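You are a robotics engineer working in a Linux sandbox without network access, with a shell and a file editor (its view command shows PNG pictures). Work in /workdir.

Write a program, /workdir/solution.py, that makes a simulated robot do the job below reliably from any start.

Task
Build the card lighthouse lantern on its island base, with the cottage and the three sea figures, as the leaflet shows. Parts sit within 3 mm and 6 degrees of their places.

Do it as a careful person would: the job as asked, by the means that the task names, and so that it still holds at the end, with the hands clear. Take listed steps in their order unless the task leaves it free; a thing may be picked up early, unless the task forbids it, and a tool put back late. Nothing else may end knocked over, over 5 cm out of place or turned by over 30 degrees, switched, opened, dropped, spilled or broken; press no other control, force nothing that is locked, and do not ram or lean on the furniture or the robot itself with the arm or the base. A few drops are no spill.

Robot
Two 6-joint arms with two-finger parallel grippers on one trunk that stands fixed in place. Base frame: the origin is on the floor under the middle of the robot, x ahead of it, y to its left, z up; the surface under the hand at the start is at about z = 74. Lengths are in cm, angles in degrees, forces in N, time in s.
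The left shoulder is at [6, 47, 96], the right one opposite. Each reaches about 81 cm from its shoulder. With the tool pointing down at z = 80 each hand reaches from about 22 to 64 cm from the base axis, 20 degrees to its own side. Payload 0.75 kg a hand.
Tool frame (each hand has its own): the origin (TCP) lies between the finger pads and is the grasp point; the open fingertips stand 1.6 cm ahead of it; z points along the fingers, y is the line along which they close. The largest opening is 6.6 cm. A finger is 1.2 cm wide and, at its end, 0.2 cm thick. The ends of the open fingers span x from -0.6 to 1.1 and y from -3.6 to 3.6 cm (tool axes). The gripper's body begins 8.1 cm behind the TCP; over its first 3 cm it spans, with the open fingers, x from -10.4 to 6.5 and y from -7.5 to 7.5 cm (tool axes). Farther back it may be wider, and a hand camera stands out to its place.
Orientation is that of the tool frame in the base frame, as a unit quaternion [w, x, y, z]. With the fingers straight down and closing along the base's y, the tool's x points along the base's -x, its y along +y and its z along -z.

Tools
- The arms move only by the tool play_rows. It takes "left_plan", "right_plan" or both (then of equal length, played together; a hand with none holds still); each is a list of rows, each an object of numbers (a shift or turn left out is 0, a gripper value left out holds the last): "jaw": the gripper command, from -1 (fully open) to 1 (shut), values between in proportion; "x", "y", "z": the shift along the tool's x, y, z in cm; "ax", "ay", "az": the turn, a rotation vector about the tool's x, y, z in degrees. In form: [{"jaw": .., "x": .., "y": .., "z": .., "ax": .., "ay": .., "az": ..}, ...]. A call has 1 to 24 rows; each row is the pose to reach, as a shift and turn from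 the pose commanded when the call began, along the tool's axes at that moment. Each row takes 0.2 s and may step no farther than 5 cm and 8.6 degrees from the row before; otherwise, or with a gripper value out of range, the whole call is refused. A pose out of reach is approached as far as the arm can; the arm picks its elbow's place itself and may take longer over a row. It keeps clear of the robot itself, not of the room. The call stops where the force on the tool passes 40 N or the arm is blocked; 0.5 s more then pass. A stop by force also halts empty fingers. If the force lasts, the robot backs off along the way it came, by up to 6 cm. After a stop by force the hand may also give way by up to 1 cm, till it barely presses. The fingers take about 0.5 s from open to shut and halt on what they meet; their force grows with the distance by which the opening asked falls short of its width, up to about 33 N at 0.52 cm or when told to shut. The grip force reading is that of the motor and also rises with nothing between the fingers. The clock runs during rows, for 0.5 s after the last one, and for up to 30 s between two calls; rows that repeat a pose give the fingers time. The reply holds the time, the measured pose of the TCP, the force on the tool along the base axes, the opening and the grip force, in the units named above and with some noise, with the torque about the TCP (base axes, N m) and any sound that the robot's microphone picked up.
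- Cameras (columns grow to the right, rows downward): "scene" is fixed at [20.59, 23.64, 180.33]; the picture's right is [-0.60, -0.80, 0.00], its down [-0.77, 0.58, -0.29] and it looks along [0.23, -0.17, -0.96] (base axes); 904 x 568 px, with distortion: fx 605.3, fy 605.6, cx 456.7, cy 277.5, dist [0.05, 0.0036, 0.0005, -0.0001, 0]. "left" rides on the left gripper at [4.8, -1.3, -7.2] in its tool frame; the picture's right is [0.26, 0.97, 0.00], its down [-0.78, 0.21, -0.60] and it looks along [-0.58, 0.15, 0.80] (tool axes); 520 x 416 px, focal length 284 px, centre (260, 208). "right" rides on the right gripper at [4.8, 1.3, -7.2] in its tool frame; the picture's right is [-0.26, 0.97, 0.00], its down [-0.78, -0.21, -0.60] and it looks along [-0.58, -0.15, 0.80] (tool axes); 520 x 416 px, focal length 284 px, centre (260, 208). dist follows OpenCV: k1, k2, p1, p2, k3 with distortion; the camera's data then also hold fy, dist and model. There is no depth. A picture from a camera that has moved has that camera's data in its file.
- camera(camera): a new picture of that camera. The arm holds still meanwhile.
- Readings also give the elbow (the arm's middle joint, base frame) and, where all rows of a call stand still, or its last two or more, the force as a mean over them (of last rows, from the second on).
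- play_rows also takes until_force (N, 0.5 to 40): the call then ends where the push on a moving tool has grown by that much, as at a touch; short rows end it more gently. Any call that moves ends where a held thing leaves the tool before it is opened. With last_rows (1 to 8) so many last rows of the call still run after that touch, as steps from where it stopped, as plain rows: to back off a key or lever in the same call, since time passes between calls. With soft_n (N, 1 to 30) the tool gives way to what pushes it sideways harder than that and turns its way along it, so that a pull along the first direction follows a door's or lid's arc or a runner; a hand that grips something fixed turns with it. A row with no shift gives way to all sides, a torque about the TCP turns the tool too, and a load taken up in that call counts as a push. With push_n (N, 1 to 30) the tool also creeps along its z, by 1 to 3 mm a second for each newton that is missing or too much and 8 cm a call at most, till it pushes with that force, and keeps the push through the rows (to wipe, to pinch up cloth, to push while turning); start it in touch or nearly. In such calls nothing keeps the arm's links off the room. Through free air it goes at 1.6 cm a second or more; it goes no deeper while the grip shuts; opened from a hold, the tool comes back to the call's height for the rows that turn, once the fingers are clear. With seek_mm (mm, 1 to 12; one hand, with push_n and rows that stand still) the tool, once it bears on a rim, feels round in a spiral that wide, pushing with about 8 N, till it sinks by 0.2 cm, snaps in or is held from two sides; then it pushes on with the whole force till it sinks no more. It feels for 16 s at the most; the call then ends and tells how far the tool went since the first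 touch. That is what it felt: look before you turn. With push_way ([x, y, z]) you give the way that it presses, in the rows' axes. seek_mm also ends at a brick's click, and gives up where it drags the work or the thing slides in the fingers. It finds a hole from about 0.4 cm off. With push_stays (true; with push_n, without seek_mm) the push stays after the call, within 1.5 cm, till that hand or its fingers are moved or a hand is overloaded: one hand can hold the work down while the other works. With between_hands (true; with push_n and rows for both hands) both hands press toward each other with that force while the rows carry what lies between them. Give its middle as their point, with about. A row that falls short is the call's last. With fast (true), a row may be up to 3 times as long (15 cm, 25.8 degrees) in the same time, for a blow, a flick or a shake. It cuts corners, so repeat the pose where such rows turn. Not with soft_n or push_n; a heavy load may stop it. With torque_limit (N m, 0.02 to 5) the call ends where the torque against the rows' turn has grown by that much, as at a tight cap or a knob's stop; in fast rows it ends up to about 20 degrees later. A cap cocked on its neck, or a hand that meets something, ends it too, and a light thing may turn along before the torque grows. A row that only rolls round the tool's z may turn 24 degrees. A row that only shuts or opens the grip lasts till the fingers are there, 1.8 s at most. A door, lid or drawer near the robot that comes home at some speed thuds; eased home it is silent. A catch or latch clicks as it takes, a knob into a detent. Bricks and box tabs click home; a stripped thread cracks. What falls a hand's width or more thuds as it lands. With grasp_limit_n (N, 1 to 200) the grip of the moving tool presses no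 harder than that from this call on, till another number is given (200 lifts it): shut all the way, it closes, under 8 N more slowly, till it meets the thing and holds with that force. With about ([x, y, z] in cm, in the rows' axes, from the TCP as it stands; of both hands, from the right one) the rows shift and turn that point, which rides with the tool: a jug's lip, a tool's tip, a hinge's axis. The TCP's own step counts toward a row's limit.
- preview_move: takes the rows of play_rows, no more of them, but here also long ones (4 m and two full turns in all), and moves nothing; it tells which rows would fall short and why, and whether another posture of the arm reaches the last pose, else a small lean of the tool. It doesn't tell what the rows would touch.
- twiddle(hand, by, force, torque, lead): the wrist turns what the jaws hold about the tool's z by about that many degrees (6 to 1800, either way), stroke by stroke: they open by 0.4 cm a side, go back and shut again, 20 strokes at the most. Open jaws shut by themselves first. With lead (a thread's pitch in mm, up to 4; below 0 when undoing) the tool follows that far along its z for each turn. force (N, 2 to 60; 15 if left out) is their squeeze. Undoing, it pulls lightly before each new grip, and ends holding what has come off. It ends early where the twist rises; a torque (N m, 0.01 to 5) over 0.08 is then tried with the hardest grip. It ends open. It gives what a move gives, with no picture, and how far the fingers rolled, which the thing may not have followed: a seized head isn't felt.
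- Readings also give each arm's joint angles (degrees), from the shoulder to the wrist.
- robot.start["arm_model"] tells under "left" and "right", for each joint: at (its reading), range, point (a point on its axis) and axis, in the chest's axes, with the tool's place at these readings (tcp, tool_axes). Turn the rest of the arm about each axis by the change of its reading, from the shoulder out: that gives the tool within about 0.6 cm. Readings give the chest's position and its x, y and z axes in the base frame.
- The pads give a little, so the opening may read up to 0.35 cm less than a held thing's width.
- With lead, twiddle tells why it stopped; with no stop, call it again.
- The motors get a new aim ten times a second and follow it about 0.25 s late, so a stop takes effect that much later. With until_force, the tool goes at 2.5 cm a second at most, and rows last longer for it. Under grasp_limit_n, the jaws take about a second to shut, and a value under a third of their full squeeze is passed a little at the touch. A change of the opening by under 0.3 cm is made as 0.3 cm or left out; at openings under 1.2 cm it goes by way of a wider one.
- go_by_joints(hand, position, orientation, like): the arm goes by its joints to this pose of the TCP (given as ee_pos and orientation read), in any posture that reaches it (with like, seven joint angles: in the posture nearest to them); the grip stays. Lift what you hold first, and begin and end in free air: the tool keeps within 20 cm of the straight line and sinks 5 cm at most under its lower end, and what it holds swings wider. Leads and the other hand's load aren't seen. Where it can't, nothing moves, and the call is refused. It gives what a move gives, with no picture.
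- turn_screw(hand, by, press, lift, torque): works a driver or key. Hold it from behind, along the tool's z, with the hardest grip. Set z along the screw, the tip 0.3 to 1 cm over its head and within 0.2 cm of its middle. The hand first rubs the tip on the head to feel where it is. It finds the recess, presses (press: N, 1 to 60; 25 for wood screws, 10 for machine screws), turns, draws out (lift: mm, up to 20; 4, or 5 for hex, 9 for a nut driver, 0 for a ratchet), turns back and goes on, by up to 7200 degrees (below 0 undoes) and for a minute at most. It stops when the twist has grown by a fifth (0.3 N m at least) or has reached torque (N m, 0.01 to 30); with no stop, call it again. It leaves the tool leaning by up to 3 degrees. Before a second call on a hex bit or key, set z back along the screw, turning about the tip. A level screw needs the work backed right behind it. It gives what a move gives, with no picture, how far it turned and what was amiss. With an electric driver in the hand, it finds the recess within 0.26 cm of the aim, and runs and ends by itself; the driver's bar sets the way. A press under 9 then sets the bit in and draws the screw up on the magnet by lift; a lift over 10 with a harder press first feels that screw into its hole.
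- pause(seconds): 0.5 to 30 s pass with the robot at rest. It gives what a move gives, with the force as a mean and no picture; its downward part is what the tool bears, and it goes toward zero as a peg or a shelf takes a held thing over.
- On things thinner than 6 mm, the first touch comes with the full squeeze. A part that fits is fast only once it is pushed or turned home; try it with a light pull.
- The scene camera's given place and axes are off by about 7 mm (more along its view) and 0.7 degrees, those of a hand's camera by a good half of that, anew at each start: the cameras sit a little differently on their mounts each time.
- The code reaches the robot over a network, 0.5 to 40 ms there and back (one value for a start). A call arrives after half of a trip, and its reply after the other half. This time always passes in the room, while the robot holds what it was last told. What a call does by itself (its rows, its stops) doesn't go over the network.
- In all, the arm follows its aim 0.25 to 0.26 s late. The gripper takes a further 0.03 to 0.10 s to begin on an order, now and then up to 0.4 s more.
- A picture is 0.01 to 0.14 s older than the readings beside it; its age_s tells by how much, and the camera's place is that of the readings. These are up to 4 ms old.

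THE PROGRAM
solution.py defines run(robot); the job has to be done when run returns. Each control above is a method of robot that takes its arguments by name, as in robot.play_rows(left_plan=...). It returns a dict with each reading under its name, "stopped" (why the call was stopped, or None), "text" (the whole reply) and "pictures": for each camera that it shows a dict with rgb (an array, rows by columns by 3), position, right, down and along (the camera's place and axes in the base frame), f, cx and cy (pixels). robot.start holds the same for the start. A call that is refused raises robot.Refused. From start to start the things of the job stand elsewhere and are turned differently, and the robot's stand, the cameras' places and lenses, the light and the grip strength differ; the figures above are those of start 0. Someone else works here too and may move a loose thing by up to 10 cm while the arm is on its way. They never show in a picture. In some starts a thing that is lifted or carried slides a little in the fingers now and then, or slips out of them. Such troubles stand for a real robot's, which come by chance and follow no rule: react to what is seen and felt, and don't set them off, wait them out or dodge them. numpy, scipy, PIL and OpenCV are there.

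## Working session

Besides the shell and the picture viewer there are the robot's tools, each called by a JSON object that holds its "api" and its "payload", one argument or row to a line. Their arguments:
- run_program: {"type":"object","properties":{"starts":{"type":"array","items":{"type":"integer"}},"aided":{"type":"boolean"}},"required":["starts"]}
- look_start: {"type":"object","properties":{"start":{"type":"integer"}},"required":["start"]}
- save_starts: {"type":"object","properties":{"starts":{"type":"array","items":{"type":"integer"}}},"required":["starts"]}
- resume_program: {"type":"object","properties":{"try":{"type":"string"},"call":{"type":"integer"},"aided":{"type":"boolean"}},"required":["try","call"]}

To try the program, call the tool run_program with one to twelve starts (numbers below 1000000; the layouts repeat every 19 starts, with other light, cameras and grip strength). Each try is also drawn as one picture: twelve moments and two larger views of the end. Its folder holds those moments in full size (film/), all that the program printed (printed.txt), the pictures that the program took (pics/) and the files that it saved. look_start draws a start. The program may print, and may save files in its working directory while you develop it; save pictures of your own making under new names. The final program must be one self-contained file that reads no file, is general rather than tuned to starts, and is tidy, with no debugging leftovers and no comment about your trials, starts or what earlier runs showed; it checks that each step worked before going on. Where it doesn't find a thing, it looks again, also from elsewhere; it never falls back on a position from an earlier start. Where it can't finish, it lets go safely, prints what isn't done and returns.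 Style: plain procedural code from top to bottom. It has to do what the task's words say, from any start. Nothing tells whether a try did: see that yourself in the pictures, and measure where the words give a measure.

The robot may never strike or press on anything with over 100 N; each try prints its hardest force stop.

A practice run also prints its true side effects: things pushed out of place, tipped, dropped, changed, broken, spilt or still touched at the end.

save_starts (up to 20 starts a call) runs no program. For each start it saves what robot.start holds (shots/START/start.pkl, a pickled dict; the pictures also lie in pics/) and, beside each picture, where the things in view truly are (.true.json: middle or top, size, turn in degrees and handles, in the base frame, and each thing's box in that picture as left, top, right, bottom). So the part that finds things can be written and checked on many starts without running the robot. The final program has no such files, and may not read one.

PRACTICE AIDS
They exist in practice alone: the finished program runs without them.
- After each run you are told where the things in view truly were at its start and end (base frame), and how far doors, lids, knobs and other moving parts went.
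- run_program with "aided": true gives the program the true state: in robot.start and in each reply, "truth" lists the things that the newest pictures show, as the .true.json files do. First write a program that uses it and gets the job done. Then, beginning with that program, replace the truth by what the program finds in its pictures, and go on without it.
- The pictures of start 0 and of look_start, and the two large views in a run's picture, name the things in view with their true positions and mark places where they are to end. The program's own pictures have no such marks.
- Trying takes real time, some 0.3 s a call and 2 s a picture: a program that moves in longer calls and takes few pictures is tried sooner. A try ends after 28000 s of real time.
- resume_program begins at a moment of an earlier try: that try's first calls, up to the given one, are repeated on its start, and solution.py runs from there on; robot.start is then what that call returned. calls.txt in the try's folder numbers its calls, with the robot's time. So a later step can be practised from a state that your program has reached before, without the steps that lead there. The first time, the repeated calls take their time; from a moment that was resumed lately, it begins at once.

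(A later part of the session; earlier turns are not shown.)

```bash
cd /workdir; ls; ls dev tmp | head -120; wc -l dev/*.py
```

```text
dev
pics
runs
shots
solution.py
start0
tmp
dev:
build.py
calib.py
core.py
full.py
hooks.py
kin0.py
lib0.py
m_all.py
m_rep.py
m_slot.py
m_survey.py
p0_head.py
p1_shapes.py
p1b_dims.py
p2_vision.py
p3_arm.py
p4_belief.py
p5_plan.py
p6_grasp.py
p7_work.py
p9_main.py
p9_run.py

tmp:
a.png
b.png
b1.py
ba.py
cmp.py
coast.py
col.py
crop.py
d1.py
e1.py
e2.py
ed.py
f1.py
f2.py
g.py
g1.py
g2.py
g3.py
i1.py
i2.py
k1.py
k2.py
k3.py
k4.py
k5.py
l1.py
l2.py
lay.py
leaf.png
lg.sh
m1.png
m2.png
m2.py
m3.png
mont.py
mounts.pk
o1
o1.txt
o2
o2.txt
ortho.py
p2_old.py
pk.py
plot.py
poses4.pk
s1.py
sfm.py
sheet.py
t1.py
v1.py
w1.pk
w1.py
w2.pk
w2.py
w3.py
w4.pk
w4.py
w5.pk
w5.py
w6.py
w7.py
w8.pk
w8.py
zoom.py
    11 dev/build.py
    70 dev/calib.py
    31 dev/core.py
    48 dev/full.py
    41 dev/hooks.py
    51 dev/kin0.py
    35 dev/lib0.py
    20 dev/m_all.py
    23 dev/m_rep.py
    82 dev/m_slot.py
     5 dev/m_survey.py
    68 dev/p0_head.py
   115 dev/p1_shapes.py
   169 dev/p1b_dims.py
   245 dev/p2_vision.py
   212 dev/p3_arm.py
   335 dev/p4_belief.py
   178 dev/p5_plan.py
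   157 dev/p6_grasp.py
   241 dev/p7_work.py
    11 dev/p9_main.py
    90 dev/p9_run.py
  2238 total
```

```bash
cd /workdir/dev; cat p0_head.py p3_arm.py
```

```text
"""Build the card lighthouse lantern: cottage, tower and sea figures, in the leaflet's order.

Lengths are in cm, angles in degrees, and a pose is a 4 x 4 matrix.  Every part is found by fitting a
model of its shape to the pictures, and is steered to its seat by the camera of the hand that holds it.
"""
import cv2
import numpy as np
from numpy.lib.stride_tricks import sliding_window_view
from scipy.ndimage import gaussian_filter1d
from scipy.spatial import ConvexHull
from scipy.spatial.transform import Rotation

inv, norm = np.linalg.inv, np.linalg.norm
X, Y, Z = np.eye(3)


# ---------------------------------------------------------------- poses

def pose(shift=(0, 0, 0), turn=(0, 0, 0)):
    """The pose of a shift and a rotation vector."""
    T = np.eye(4)
    T[:3, :3] = cv2.Rodrigues(np.radians(np.array(turn, float)))[0]
    T[:3, 3] = shift
    return T


def apply(T, points):
    return np.asarray(points, float) @ T[:3, :3].T + T[:3, 3]


def turn_of(R):
    return np.degrees(Rotation.from_matrix(R[:3, :3]).as_rotvec())


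def gap(A, B):
    """Shift and turn, along the base axes, that take pose B to pose A."""
    return np.r_[A[:3, 3] - B[:3, 3], turn_of(A[:3, :3] @ B[:3, :3].T)]


def nudged(T, step):
    """Pose T after a shift and a turn about its own origin, both along the base axes."""
    return pose(T[:3, 3] + step[:3], step[3:]) @ pose(-T[:3, 3]) @ T


def about(origin, pivot):
    """Turns a small motion about an origin into the same motion about a pivot."""
    H = np.eye(6)
    H[:3, 3:] = np.radians(np.cross(np.eye(3), pivot - origin)).T
    return H


def unit(v):
    return v / (norm(v, axis=-1, keepdims=True) + 1e-12)


def angle(a, b):
    return np.degrees(np.arctan2(norm(np.cross(a, b)), np.dot(a, b)))


def swing(a, b):
    """The shortest rotation vector from direction a to direction b."""
    return unit(np.cross(a, b)) * angle(a, b)


def heading(v):
    return np.degrees(np.arctan2(v[1], v[0]))


# ---------------------------------------------------------------- the arms

LINKS = ((0, 0, 0), (0, 0, 0), (5.95, 0, 30), (0, 0, 30), (0, 0, 0), (0, 0, 0))
AXES = (Z, Y, Y, Z, Y, Z)
WRIST = 19.98
LOWEST = np.array([-120, -60, 27, -150, 9, -170])
HIGHEST = np.array([120, 69.5, 165, 150, 122, 170])
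SAG = np.array([0, -1.6, -.45, 0, 0, 0])
FRICTION = np.array([.14, 1.22, .36, .12, .12, .12])
LEAST = np.array([.35, .6, .7, .7, .7, .7])
WIDEST = 6.6

hands, things, world = {}, {}, {}


def give_up(reason):
    raise RuntimeError(reason)


def other(hand):
    return hands['left' if hand['side'] == 'right' else 'right']


def chain(hand, q):
    """The tool's pose at these joint angles, and how it moves with each of them."""
    T, joints = pose(hand['shoulder']), []
    for link, axis, turn in zip(LINKS, AXES, q):
        T = T @ pose(link, turn * axis)
        joints.append((T[:3, :3] @ axis, T[:3, 3]))
    T = T @ pose(WRIST * Z)
    axes, points = np.array(joints).swapaxes(0, 1)
    return T, np.c_[np.radians(np.cross(axes, T[:3, 3] - points)), axes].T


def posture(hand, T):
    """The joint angles, elbow up, for a pose of the tool."""
    wrist = T[:3, 3] - WRIST * T[:3, 2] - hand['shoulder']
    span, upper, fore = norm(wrist), norm(LINKS[2]), norm(LINKS[3])
    first, second = (np.degrees(np.arccos(min(1, (a * a + span * span - b * b) / (2 * a * span))))
                     for a, b in ((upper, fore), (fore, upper)))
    slope = heading((wrist[2], norm(wrist[:2])))
    lift = slope - first - heading(LINKS[2][::-2])
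    R = (pose(turn=heading(wrist) * Z) @ pose(turn=(slope + second) * Y))[:3, :3].T @ T[:3, :3]
    return np.array([heading(wrist), lift, slope + second - lift, heading(R[:, 2]),
                     heading((R[2, 2], norm(R[:2, 2]))), heading((-R[2, 0], R[2, 1]))])


def strain(q):
    """How awkward a posture is; infinite where it can't be taken."""
    room = np.minimum(q - LOWEST, HIGHEST - q)
    if room.min() < 0:
        return np.inf
    return (np.maximum(1 - room / [30, 13, 40, 60, 28, 25], 0) ** 2).sum() + (q[3] / 150) ** 2


def misreading(hand, q):
    """How the tool's true pose departs from its reading with each of the arm's unknown errors."""
    T, J = chain(hand, q)
    return np.c_[J, np.r_[T[:3, :3], np.zeros((3, 3))], np.eye(6, 3), np.eye(6)]


def true_tool(hand, q):
    return nudged(chain(hand, q)[0], misreading(hand, q) @ hand['error'])


def posture_for(hand, T):
    """The joint readings at which the tool truly has this pose."""
    q = posture(hand, T)
    for _ in range(2):
        q = posture(hand, nudged(T, -misreading(hand, q) @ hand['error']))
    return q


def refresh():
    """Bring the tools, and what they hold, in line with the readings and the errors known so far."""
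    for hand in hands.values():
        hand['tool'] = true_tool(hand, hand['q'])
        if hand['load']:
            things[hand['load']]['pose'] = hand['tool'] @ hand['grip']


def take_readings(reply):
    """The joint angles as read, improved by the finer reading of the tool's pose."""
    for side, hand in hands.items():
        q = np.delete(reply[side + '_joint angles'], 2) * hand['signs']
        w, *vector = reply[side + '_orientation']
        T = pose(reply[side + '_ee_pos'], np.degrees(Rotation.from_quat([*vector, w]).as_rotvec()))
        reached, J = chain(hand, q)
        q += J.T @ np.linalg.solve(J @ J.T + spread_of(.25, 1.6), gap(T, reached))
        hand.update(q=q, opening=reply[side + '_opening'])
    refresh()


def record(hand, command, reply):
    """Note where a move has left the arm. After a stop its commanded pose is no longer known."""
    take_readings(reply)
    hand['command'] = None if reply['stopped'] else command
    if reply['stopped']:
        note('STOPPED', hand['side'], reply['text'])  #DBG
        give_up(f"the {hand['side']} hand was stopped: {reply['stopped']}")


def glide(hand, command):
    """One even move of all joints, which also makes the commanded pose known."""
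    T = chain(hand, command)[0]
    record(hand, command, world['robot'].go_by_joints(
        hand=hand['side'], position=T[:3, 3].tolist(), like=np.insert(command * hand['signs'], 2, 0).tolist(),
        orientation=np.roll(Rotation.from_matrix(T[:3, :3]).as_quat(), 1).tolist()))


def play(hand, commands, **options):
    """Send joint commands as rows, which count from the pose last commanded."""
    for first in range(0, len(commands), 24):
        batch, origin = commands[first:first + 24], inv(chain(hand, hand['command'])[0])
        steps = [origin @ chain(hand, command)[0] for command in batch]
        rows = [dict(zip(('x', 'y', 'z', 'ax', 'ay', 'az', 'jaw'), map(float, (*T[:3, 3], *turn_of(T), hand['jaw']))))
                for T in steps]
        record(hand, batch[-1], world['robot'].play_rows(**{hand['side'] + '_plan': rows}, **options))


def between(hand, start, end, shift, turn):
    """Postures on the way from one to another, at most so far apart."""
    J = [chain(hand, start + (end - start) * share)[1] @ (end - start) for share in (0, .5, 1)]
    count = int(max(max(norm(j[:3]) / shift, norm(j[3:]) / turn) for j in J)) + 1
    return list(np.linspace(start, end, count + 1)[1:])


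def drive(hand, path, pace=3.5):
    """Go through postures. Each joint's command leads it by the friction that it has to overcome."""
    commands, before, way = [hand['command']], hand['q'], np.zeros(6)
    for q in path:
        for point in between(hand, before, q, pace, 2.2 * pace):
            way = np.where(abs(q - before) > .15, np.sign(q - before), way)
            commands += between(hand, commands[-1], point + hand['sag'] + way * FRICTION, 4.5, 7.9)
        before = q
    play(hand, commands[1:])


def astray(hand, T, focus):
    """The way, along its own axes, that a frame on the tool has yet to go until the tool is at pose T."""
    return (inv(hand['tool'] @ focus) @ T @ focus)[:3, 3]


def come_in(hand, T, way=Z, length=1.5):
    """Back off with all joints and come to a pose in one move, which repeats closely in spite of friction."""
    goal, near, back = (posture_for(hand, pose(distance * way) @ T) for distance in (0, 1.5, length))
    side = np.sign(near - goal + .3 * LEAST)
    back = goal + side * np.maximum(side * (back - goal), LEAST)
    glide(hand, back + hand['sag'] + np.sign(back - hand['q']) * FRICTION)
    hand['neutral'] = goal + hand['sag']
    glide(hand, hand['neutral'] - side * FRICTION)
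    return goal - hand['q']


def steer(hand, T, focus, tolerance, way=Z):
    """Come in to a pose, adding a share of each miss to the commands, until a frame on the tool is within tolerance."""
    for gain in (.8, .6, .5, .4, .4, .4):
        hand['sag'] = np.clip(hand['sag'] + gain * come_in(hand, T, way), SAG - 2, SAG + 2)
        note('   steer', astray(hand, T, focus), hand['sag'] - SAG)  #DBG
        if norm(astray(hand, T, focus) / tolerance) < 1:
            break


def creep(hand, shift, point):
    """Shift a point on the tool along a straight line. Joints with little way to go would stick: others stand in."""
    start = hand['q']
    shares = np.linspace(0, 1, int(norm(shift) / .45) + 2)
    path = np.array([posture_for(hand, pose(share * shift) @ hand['tool']) for share in shares]) - start
    idle = abs(path[-1]) < np.minimum(LEAST, .5 * abs(path[-1, 1:3]).max())
    idle[[0, 4]] = False
    J = np.diag([1, 1, 1, .05, .05, .05]) @ about(hand['tool'][:3, 3], point) @ chain(hand, start)[1]
    path[:, ~idle] += path[:, idle] @ (np.linalg.pinv(J[:, ~idle]) @ J[:, idle]).T
    path[:, idle] = 0
    commands = start + path + hand['sag'] + np.clip(path[-1] / .06, -1, 1) * FRICTION
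    play(hand, between(hand, hand['command'], commands[0], 3, 6) + list(commands[1:]))


def leverage(hand, point):
    """How a point on the tool moves with each degree of each joint."""
    return (about(hand['tool'][:3, 3], point) @ chain(hand, hand['q'])[1])[:3]


def slant(hand, point):
    """The way that a point on the tool goes while the shoulder alone raises it by 1 cm."""
    return leverage(hand, point)[:, 1] / leverage(hand, point)[2, 1]


def nimble_step(hand, q, shift, point):
    """The turns of waist, shoulder and wrist that shift a point on the tool. The elbow would jump, so it stays."""
    T, motions = chain(hand, q)
    for joints in ([0, 1, 4], [0, 1]):
        J, step = (about(T[:3, 3], point) @ motions)[:3, joints], np.zeros(6)
        step[joints] = np.linalg.solve(J.T @ J + .002 * np.eye(len(joints)), J.T @ shift)
        if abs(step[4]) > .25:
            break
    return step * (abs(step) > .02)


def ease(hand, shift, point):
    """Shift a point on the tool a little, while friction holds the joints that have no part in it."""
    step = nimble_step(hand, hand['q'], shift, point)
    before = hand['q']  #DBG
    hand['neutral'] = np.where(step, hand['q'] + hand['sag'] + step, hand['neutral'])
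    glide(hand, hand['neutral'] + np.sign(step) * FRICTION)
    note('    ease', step, hand['q'] - before - step)  #DBG


def set_jaws(hand, opening, force=200):
    hand['jaw'] = float(np.clip(1 - 2 * opening / WIDEST, -1, 1))
    play(hand, [hand['command']] * (7 if opening == 0 else 3), grasp_limit_n=force)
```

```bash
cd /workdir/dev; cat p7_work.py
```

```text
# ---------------------------------------------------------------- taking and leaving

def holding(hand):
    width = GRIPS[kind_of(hand['load'])][0]
    return max(width - .6, .035) < hand['opening'] < width + .3


def approach(hand, name, grip):
    """Look at a part from close by and bring the open fingers round it. Returns the tool's pose on the part."""
    kind = kind_of(name)
    pieces, points = pieces_of(loose_opening(kind)), clutter(standing(name))
    hold = inv(things[name]['pose']) @ best_spin(hand, kind, things[name]['pose'], grip, pieces, points, 4)[1]
    T = things[name]['pose'] @ hold
    way, focus = way_out(T), pose(CONTACT)
    wide = min(clearance(pose(h * way) @ T, pieces_of(WIDEST), points) for h in (0, 4)) > .7
    set_jaws(hand, WIDEST if wide else loose_opening(kind))
    travel(hand, posture_for(hand, pose(4 * way - 3 * T[:3, 2]) @ T))
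    for attempt in range(3):
        view, planned = look(hand), T
        if not confirm([view], name):
            forget(name)
        review(view)
        T = things[name]['pose'] @ hold if name in things else pose()
        if world['leads'] or norm(gap(T, planned) / np.repeat([2, 12], 3)) > 1:
            give_up(f'things by the {kind} are not where they were')
        if attempt and norm(astray(hand, pose(2.6 * way) @ T, focus)) < .5:
            break
        steer(hand, pose(2.6 * way) @ T, focus, .2, way)
    come_in(hand, T, way, 2.6)
    if kind in CARDS and abs(astray(hand, T, focus)[1]) > .08:
        steer(hand, T, focus, (.25, .08, .25), way)
    return hold


def take(hand, name, grip):
    """Grip a part and lift it."""
    kind, hold = kind_of(name), approach(hand, name, grip)
    miss = gap(inv(hand['tool']) @ things[name]['pose'] @ hold @ pose(CONTACT), pose(CONTACT))
    note('  grasp miss', miss, truth(name))  #DBG
    if norm(miss[:3]) > .6:
        give_up(f'the hand did not reach the {kind}')
    set_jaws(hand, 0, 200 if kind in CARDS else 10)
    hand.update(load=name, grip=pose(CONTACT + miss[:3] * (1, 0, 1), miss[3:] * Y) @ pose(-CONTACT) @ inv(hold))
    note('  gripped', name, hand['opening'])  #DBG
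    if not holding(hand):
        doubt(name, .3, 5)
        let_go(hand)
        give_up(f'the {kind} was not gripped')
    if things[name].pop('racked', False):
        world['empty holders'].append((holder_of(kind), things[name]['pose'], None))
    believe(name, hand['tool'] @ hand['grip'], .02, .3)
    doubt_grip(hand)
    creep(hand, 3.5 * Z, foot(hand))


def foot(hand):
    return things[hand['load']]['pose'][:3, 3]


def neighbours(name, T):
    """The two parts of the model that are nearest to a pose."""
    built = [part for part, thing in things.items() if thing.get('seated') and part != name]
    return sorted((part for part in built if norm(middle(part) - T[:3, 3]) < 6.5),
                  key=lambda part: norm(middle(part) - T[:3, 3]))[:2]


def insight(hand, tool, name, fixed):
    """How much a picture from this pose of a hand tells about a part's place against fixed things."""
    view, bodies = dict(hand['lens'], pose=tool @ hand['mount']), scenery(hand, tool)
    spread = np.zeros((6, 6))
    for names in ([name], fixed):
        points, _, normals, _ = outline(view, [b for b in bodies if b['name'] in names],
                                        [b for b in bodies if b['name'] not in names], 6, np.array([-2., 2.]))
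        J = np.einsum('ni,nij->nj', normals, flow(view, points, things[name]['pose'][:3, 3]))
        spread += inv(J.T @ J + inv(spread_of(.5, 5)))
    return inv(spread + spread_of(.01, .2))


def post_watch(hand, name, T):
    """Bring the free hand's camera to where it best sees a part meet its place, the tool at pose T."""
    far = other(hand)
    set_jaws(far, WIDEST)
    sweep = np.vstack([arm_points(hand, posture_for(hand, raised(T, h)), pieces_now(hand)) for h in (0, 4, 8)])
    spot = (T @ hand['grip'])[:3, 3]
    hand['tool'] = raised(T, 1)
    things[name]['pose'] = hand['tool'] @ hand['grip']
    fixed = ['island'] + neighbours(name, T @ hand['grip'])
    own, options = insight(hand, hand['tool'], name, fixed), []
    for cost, tool in vantages(far, spot + 1.5 * Z, (17, 21, 26), (5, 20, 35), sweep)[:40]:
        spread = inv(own + insight(far, tool, name, fixed))
        options.append((cost + 40 * np.sqrt(np.trace(spread[:3, :3]) + np.trace(spread[3:5, 3:5]) * .05 ** 2), tool))
    refresh()
    for cost, tool in sorted(options, key=lambda option: option[0])[:4]:
        path = route(far, posture_for(far, tool))
        note('  watch', cost, tool[:3, 3] - spot, path and len(path))  #DBG
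        if path:
            drive(far, path)
            return [hand, far]
    park(far)
    return [hand]


def watch(eyes, name):
    """Look at a part, and at what it joins, with these hands."""
    views = [look(hand) for hand in eyes]
    for part in neighbours(name, things[name]['pose']):
        for view in views:
            sight(view, part)
    return confirm(views, name)


def check_load(eyes):
    """Make sure of how the part lies in the hand: it may have slid."""
    hand = eyes[0]
    for scale in (4, 8, 8):
        if holding(hand) and watch(eyes, hand['load']):
            return
        doubt_grip(hand, scale)
    give_up(f"the {kind_of(hand['load'])} is not seen in the hand")


def aim(hand, height):
    """The pose of the tool that has the held part so high over its place."""
    support, place = hand['target']
    return raised(things[support]['pose'] @ place @ inv(hand['grip']), height)


def miss(hand, height):
    """The way from the held part to so high over its place."""
    return (aim(hand, height) @ hand['grip'])[:3, 3] - foot(hand)


def wiggle(hand, level):
    """Shake waist and wrist, so that a part which bears on a rim slips down to a level."""
    middle_command = hand['command']
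    for size, press in ((1, 0), (1.7, .15)):
        for waist, wrist in ((.33, 0), (-.33, 0), (0, .8), (0, -.8), (0, 0)):
            glide(hand, middle_command + (size * waist, press, 0, 0, size * wrist, 0))
            note('    wiggle', size, waist, wrist, miss(hand, 0))  #DBG
            if foot(hand)[2] < level:
                return True
    return False


def lower(hand, height, guided=True):
    """Lower the held part in short steps, straight at its place or on the shoulder's arc. Returns whether it got down."""
    while miss(hand, height)[2] < -.12:
        way = miss(hand, height)
        drop = way[2] / np.ceil(-way[2] / .9)
        level = foot(hand)[2] + drop + .13
        ease(hand, np.r_[way[:2], drop] if guided else drop * slant(hand, foot(hand)), foot(hand))
        note('  lowered' if guided else '  dipped', hand['load'], miss(hand, height))  #DBG
        if foot(hand)[2] > level and not wiggle(hand, level):
            return False
    return True


def poise(eyes, place):
    """Hold the part over the mouth of its place, on the arc along which the shoulder will lower it there."""
    hand, kind = eyes[0], kind_of(eyes[0]['load'])
    tolerance = np.array((.045, .045, .22) if kind in CARDS else (.1, .1, .22) if kind == 'roof' else (.06, .06, .22))
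    for _ in range(5):
        check_load(eyes)
        q = posture_for(hand, aim(hand, place['entry']))
        q[1] += place['lead'] / leverage(hand, foot(hand))[2, 1]
        if strain(q) == np.inf:
            give_up(f'the {kind} has turned in the hand')
        frame = pose(foot(hand))
        frame[:3, 2] = slant(hand, foot(hand))
        T, focus = true_tool(hand, q), inv(hand['tool']) @ frame
        note('  seen', hand['load'], astray(hand, T, focus), gap(T, hand['tool'])[3:], truth(hand['load']))  #DBG
        if norm(astray(hand, T, focus) / tolerance) < 1.3:
            return
        steer(hand, T, focus, tolerance)


def enter(eyes, place):
    """Bring the held part into the mouth of its place."""
    hand = eyes[0]
    for _ in range(4):
        poise(eyes, place)
        if lower(hand, max(place['entry'] - .35, 0), guided=False):
            return
        ease(hand, miss(hand, place['entry'] + place['lead'] + .5)[2] * slant(hand, foot(hand)), foot(hand))
        doubt_grip(hand)
    give_up(f"the {kind_of(hand['load'])} does not go in")


def choose_place(hand, places):
    """The first of some places that the held part can be put in, with the tool's pose there and the drop left."""
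    kind = kind_of(hand['load'])
    pieces, points = pieces_of(loose_opening(kind)), clutter(standing())
    for place in places:
        options = [(*best_spin(hand, kind, raised(place['pose'], drop), inv(hand['grip']), pieces, points, place['clear'] - drop), drop)
                   for drop in place['drops']]
        cost, T, drop = min(options, key=lambda option: option[0] + .2 * option[2])
        if cost < np.inf:
            return place, T, drop
    give_up(f'the {kind} is held so that it cannot be put down')


def leave(hand, places):
    """Lower the held part into a place, let go and see whether it sits there."""
    name, (place, T, drop) = hand['load'], choose_place(hand, places)
    support = things[place['support']]
    target = inv(support['pose']) @ raised(T, -drop) @ hand['grip']
    hand['target'] = place['support'], target
    travel(hand, posture_for(hand, aim(hand, place['clear'] + .5)))
    doubt_grip(hand)
    eyes = post_watch(hand, name, T)
    come_in(hand, aim(hand, place['clear']))
    enter(eyes, place)
    if place['entry'] > NOTCH:
        lower(hand, NOTCH + 1)
        watch(eyes, name)
        note('  straddling', miss(hand, NOTCH + 1), truth(hand['load']))  #DBG
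        lower(hand, NOTCH + .35)
    lower(hand, drop)
    watch(eyes, name)  #DBG
    note('  in', name, miss(hand, drop), hand['q'], truth(name))  #DBG
    let_go(hand)
    believe(name, support['pose'] @ target, .15, 3)
    if not watch(eyes, name):
        forget(name)
        give_up(f'the {kind_of(name)} is not where it was put')
    offset = inv(support['pose'] @ target) @ things[name]['pose']
    note('  left', name, offset[:3, 3], turn_of(offset), truth(name))  #DBG
    if place['final'] and norm(offset[:3, 3]) < .25 and angle(offset[:3, 2], Z) < 5:
        things[name].update(seated=True, score=2)
        if name in ROUND:
            pin(name, support['pose'] @ target, (.03, .03, .015), (.2, .2, 90))


def let_go(hand):
    name, hand['load'] = hand['load'], None
    set_jaws(hand, loose_opening(kind_of(name)))
    creep(hand, 4 * way_out(hand['tool']), apply(hand['tool'], CONTACT))
    if clearance(hand['tool'], pieces_of(WIDEST), clutter(standing())) > .5:
        set_jaws(hand, WIDEST)
```

```bash
cd /workdir/dev; cat p9_run.py p9_main.py m_all.py m_slot.py hooks.py build.py
```

```text
# ---------------------------------------------------------------- the job

def begin(robot):
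    for state in (hands, things, world):
        state.clear()
    unknowns = max(rows.stop for rows in ROWS.values())
    world.update({'robot': robot, 'spread': np.zeros((unknowns, unknowns)), 'empty holders': [], 'leads': []})
    for side in ('left', 'right'):
        shoulder = np.add(robot.start['arm_model'][side]['point'][1], robot.start['chest position'])
        signs = np.where([1, 0, 0, 1, 0, 1], -np.sign(shoulder[1]), 1)
        hands[side] = dict(side=side, shoulder=shoulder, signs=signs, error=np.zeros(18), load=None, jaw=-1., sag=SAG,
                           failures=[])
        world['spread'][ROWS[side], ROWS[side]] = np.diag(ARM_DOUBT ** 2)
    take_readings(robot.start)
    for side, hand in hands.items():
        view, outward = view_of(robot.start['pictures'][side]), np.sign(hand['shoulder'][1])
        mount = inv(hand['tool']) @ view['pose']
        hand.update(mount=mount, lens=view, mount_spread=spread_of(.35, .25), seen_at=hand['q'],
                    rest=posture(hand, pose((33, 33 * outward, 98)) @ leaning(-25 * outward, 10)))
        find_mount(hand, view)
    for hand in hands.values():
        glide(hand, hand['q'] + SAG)


def sort_cards():
    """Of two equal cards, take first the one that stands in the way of the other."""
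    for a, b in (STEPS[0:2], STEPS[2:4]):
        if middle(a)[1] > middle(b)[1]:
            first, second = things[a]['pose'], things[b]['pose']
            believe(a, second, .2, 1.5)
            believe(b, first, .2, 1.5)


def laden():
    return next((hand for hand in hands.values() if hand['load']), None)


def move(name, scene, early=None):
    """Take a part and put it in its seat, or in a resting place on its way there."""
    cost, hand, grip, place = plan(name, scene, early)
    note('PLAN', name, cost, hand['side'], angle(-Z, grip[:3, 2]), place['final'], place['pose'][:3, 3])  #DBG
    if cost == np.inf:
        give_up(f'the {kind_of(name)} cannot be reached')
    hand['place'] = place
    take(hand, name, grip)
    leave(hand, [place])


def make_room(turn):
    """Move out now any later part that the growing model would put out of reach."""
    for name in loose():
        if name != turn and kind_of(name) not in CARDS and not things[name].get('reachable'):
            things[name]['reachable'] = True
            scene = scene_before(name)
            cost = plan(name, scene)[0]
            note('  outlook', name, cost)  #DBG
            if cost > 5 and plan(name, scene, standing(name))[0] < cost - 1:
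                move(name, scene, standing(name))


def advance(name):
    """Do what is next for the part whose turn it is."""
    hand = laden()
    if hand:
        leave(hand, [hand['place']] + resting_places(hand['load'], standing()))
        return
    if world['leads'] or name not in things:
        survey()
    if name not in things:
        give_up(f'the {kind_of(name)} is not found')
    make_room(name)
    move(name, standing(name))


def recover():
    """After a setback, get both hands under control and up into free air."""
    for hand in hands.values():
        if hand['command'] is None:
            glide(hand, hand['q'] + SAG)
        name = hand['load']
        if name and not holding(hand):
            let_go(hand)
            doubt(name, .5, 8)
            if not confirm([look(hand), look(other(hand))], name):
                forget(name)
        for _ in range(2):
            if clearance(hand['tool'], pieces_now(hand), clutter(standing())) < 1.5:
                creep(hand, 3.5 * way_out(hand['tool']), apply(hand['tool'], CONTACT))


def run(robot):
    begin(robot)
    survey()
    if missing():
        print('Not found:', ', '.join(missing()))
        return
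    for n in things: note('FOUND', n, middle(n), turn_of(things[n]['pose']), things[n]['score'], truth(n))  #DBG
    pin('island', things['island']['pose'], .001, .001)
    sort_cards()
    for name in STEPS:
        fit_part(name)
def run(robot):
    begin(robot)
    survey()
    if 'island' in missing(): return
    for n in things: note('FOUND', n, middle(n), turn_of(things[n]['pose']), things[n]['score'], truth(n))  #DBG
    pin('island', things['island']['pose'], .001, .001)
    if not set(missing()) & set(STEPS[:4]): sort_cards()
    for group in (STEPS[:5], ROUND, STEPS[-3:-2], STEPS[-2:-1], STEPS[-1:]):
        for name in group:
            for _ in range(5):
                try:
                    advance(name)
                except (RuntimeError, robot.Refused) as trouble:
                    print(name, trouble); note('TROUBLE', name, trouble)
                    recover()
                if seated(name): break
            else:
                if laden(): let_go(laden())
                break
    print('not seated', [n for n in STEPS if not seated(n)])
def stir(hand, level, gain):
    J, centre, drift = leverage(hand, foot(hand))[:2, [0, 4]], hand['command'], np.zeros(2)
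    for k in range(18):
        drift = np.clip(drift + gain * np.linalg.solve(J, miss(hand, 0)[:2]), -.6, .6)
        phase, size = np.radians(60 * k), 1 + k / 16
        waist, wrist = drift + size * np.array([.5 * np.sin(phase), -.8 * np.cos(phase)])
        glide(hand, centre + (waist, 0, 0, 0, wrist, 0))
        note('    stir', k, miss(hand, 0))
        if foot(hand)[2] < level: return k + 1
    return None
def old(hand, level):
    c, k = hand['command'], 0
    for size, press in ((1, 0), (1.7, .15)):
        for waist, wrist in ((.33, 0), (-.33, 0), (0, .8), (0, -.8), (0, 0)):
            glide(hand, c + (size * waist, press, 0, 0, size * wrist, 0)); k += 1
            note('    stir', k, miss(hand, 0))
            if foot(hand)[2] < level: return k
    return None
def cross(hand, level):
    c = hand['command']
    steps = [(.4, 0), (.8, 0), (0, 0), (-.4, 0), (-.8, 0), (0, 0), (0, .8), (0, -.8), (.8, -.4), (-.8, -.4), (0, 1.4), (1.1, .7), (-1.1, .7), (0, -1.4), (0, 0)]
    for k, (waist, wrist) in enumerate(steps):
        glide(hand, c + (waist, 0, 0, 0, wrist, 0))
        note('    stir', k, miss(hand, 0))
        if foot(hand)[2] < level: return k + 1
    return None
def run(robot):
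    import time
    rng = np.random.default_rng(int(1e4 * robot.start['left_ee_pos'][0] + 1e6 * robot.start['right_ee_pos'][2]))
    begin(robot)
    survey()
    pin('island', things['island']['pose'], .001, .001)
    sort_cards()
    for hand in hands.values(): park(hand)
    n = 0
    while n < 90:
        hand = hands[rng.choice(['left', 'right'])]
        T = pose((rng.uniform(18, 36), rng.uniform(-30, 30), rng.uniform(76, 90))) @ leaning(rng.uniform(-180, 180), rng.uniform(0, 60))
        q = posture(hand, T)
        P = arm_points(hand, q, pieces_of(WIDEST))
        if strain(q) > 3 or not 5 < P[P[:, 2] < 92, 0].min(initial=99) < 21 or T[1, 3] * hand['shoulder'][1] < -400: continue
        n += 1
        S = inv(chain(hand, hand['command'])[0]) @ T
        try:
            text = robot.preview_move(**{hand['side'] + '_plan': [dict(zip(('x', 'y', 'z', 'ax', 'ay', 'az'), map(float, (*S[:3, 3], *turn_of(S)))))]})['text']
        except robot.Refused as e: text = 'REF ' + str(e)
        note('PROBE', hand['side'], q, text.replace('\n', ' '))
    for name in ('boat', 'whale', 'gable a', 'seahorse'):
      try:
        cost, hand, grip, place = plan(name, scene_before(name) if name == 'whale' else standing(name))
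        lean = angle(-Z, grip[:3, 2]); note('PLAN', name, cost, hand['side'], lean, place['final'])
        take(hand, name, grip)
        place, T, drop = choose_place(hand, [place])
        support = things[place['support']]
        target = inv(support['pose']) @ raised(T, -drop) @ hand['grip']
        hand['target'] = place['support'], target
        travel(hand, posture_for(hand, aim(hand, place['clear'] + .5)))
        doubt_grip(hand)
        eyes = post_watch(hand, name, T)
        come_in(hand, aim(hand, place['clear']))
        for trial in range(4 if name == 'seahorse' else 16):
            variant = 'seek' if name == 'seahorse' else ('old', 'stir0', 'stir3', 'cross')[trial % 4]
            offset = np.r_[(0, .1, -.1, .05)[trial // 4] * rng.choice([-1, 1]) if variant != 'seek' else (.1, -.1, .2, -.2)[trial], 0, 0]
            hand['target'] = place['support'], target @ pose(offset)
            poise(eyes, place)
            way = miss(hand, .65); level = foot(hand)[2] + way[2] + .13
            ease(hand, way[2] * slant(hand, foot(hand)), foot(hand))
            first = miss(hand, 0)
            if foot(hand)[2] < level: k = 0
            elif variant == 'seek':
                r = robot.play_rows(**{hand['side'] + '_plan': [dict(jaw=1.)] * 2}, push_n=4, seek_mm=3, push_way=(-hand['tool'][2, :3]).tolist())
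                note('SEEK', r['text'][:600].replace('\n', ' '), r['stopped']); take_readings(r); k = miss(hand, 0)
                hand['neutral'] = hand['q'] + hand['sag']; glide(hand, hand['neutral'])
            else: k = old(hand, level) if variant == 'old' else cross(hand, level) if variant == 'cross' else stir(hand, level, .3 * (variant == 'stir3'))
            note('TRIAL', name, lean, variant, (target[:3, :3] @ offset), first, k, miss(hand, 0))
            ease(hand, miss(hand, 2)[2] * Z, foot(hand))
            doubt_grip(hand)
        hand['target'] = place['support'], target
        leave(hand, [place])
      except (RuntimeError, robot.Refused) as trouble:
        note('TROUBLE', name, trouble); recover()
        if laden(): return


import pickle as _pk, time as _tm, os as _os
_D = dict(n=0, t0=_tm.time(), t=0, truth={}, calls=0, log=None)
_NAME={'widest tower drum':'drum1','wide tower drum':'drum2','medium tower drum':'drum3','narrow tower drum':'drum4','narrowest tower drum':'drum5','tower gallery':'gallery','battery tea light':'light','lantern glazing':'glazing','lantern dome':'dome','cottage roof':'roof','cottage gable':'gable','cottage wall':'wall','whale figure':'whale','seahorse figure':'seahorse','boat figure':'boat'}
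def _fmt(x):
    if isinstance(x, (float, np.floating)): return f'{x:.2f}'
    if isinstance(x, np.ndarray): return '[' + ' '.join(f'{v:.2f}' for v in x.ravel()) + ']'
    return str(x)
def note(*a):
    print(f"{_D['calls']}|{_D['t']:.0f}|{_tm.time()-_D['t0']:.0f}", *map(_fmt, a), file=_D['log'], flush=True)
def state():
    return dict(hands={s: {k: (v.copy() if isinstance(v, np.ndarray) else v) for k, v in h.items() if k != 'lens'} for s, h in hands.items()},
                things={n: {k: v for k, v in t.items() if k != 'shape'} for n, t in things.items()},
                world=_pk.loads(_pk.dumps({k: v for k, v in world.items() if k != 'robot'})))
def keep(view):
    _D['n'] += 1
    note('PIC', _D['n'], view['hand']['side'], view['gain'])
    _pk.dump(dict(state(), image=view['image'].astype('u1'), side=view['hand']['side'], f=view['f'], centre=view['centre'], gain=view['gain'], truth=_D['truth']), open(f"s{_D['n']:03d}.pk", 'wb'))
def truth(name):
    c = [t for t in _D['truth'] or [] if _NAME.get(t['name']) == kind_of(name)]
    if not c or name not in things: return None
    t = min(c, key=lambda t: norm(middle(name) - t['centre']))
    return t['centre'], t['yaw'], t['tilt']
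class _Spy:
    def __init__(self, robot): self.r = robot; self.start = robot.start; self.Refused = robot.Refused; _D['truth'] = robot.start.get('truth')
    def __getattr__(self, k):
        def call(**kw):
            r = getattr(self.r, k)(**kw); _D['calls'] += 1; _D['t'] = r.get('t', _D['t']); _D['truth'] = r.get('truth', _D['truth']); _D['last'] = r
            if k == 'camera' and _D['n'] == 2: note('CAMKEYS', list(r), r['text'][:300])
            extra = [l for l in r['text'].split('\n') if any(w in l.lower() for w in ('sound', 'heard', 'short', 'left the', 'microphone'))]
            if extra: note('TEXT', extra)
            return r
        return call
_run = run
def run(robot):
    _D.update(log=open('log.txt', 'w'), t0=_tm.time(), n=0, calls=0)
    try:
        _run(_Spy(robot))
    finally:
        note('END'); _pk.dump(state(), open('end.pk', 'wb'))
import sys,re,os
D=os.path.dirname(os.path.abspath(__file__))+'/'
def rd(n): return open(D+n).read()
def source(main='p9_main.py',final=False,hooks=True):
    s=rd('p0_head.py')+rd('p1_shapes.py').replace('@@SHAPES@@',rd('p1b_dims.py').replace('@@SPLIT@@','').lstrip('\n'))+'\n\n'
    for p in ('p2_vision.py','p3_arm.py','p4_belief.py','p5_plan.py','p6_grasp.py','p7_work.py','p9_run.py',main):
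        if p and os.path.exists(D+p): s+=rd(p)
    if final: return re.sub(r'(?m)^.*#DBG\n','',s).rstrip('\n')+'\n'
    return s+(rd('hooks.py') if hooks else '')
if __name__=='__main__':
    a=sys.argv[1:]; open('/workdir/solution.py','w').write(source(*( [a[0]] if a and a[0]!='final' else []),final='final' in a))
```

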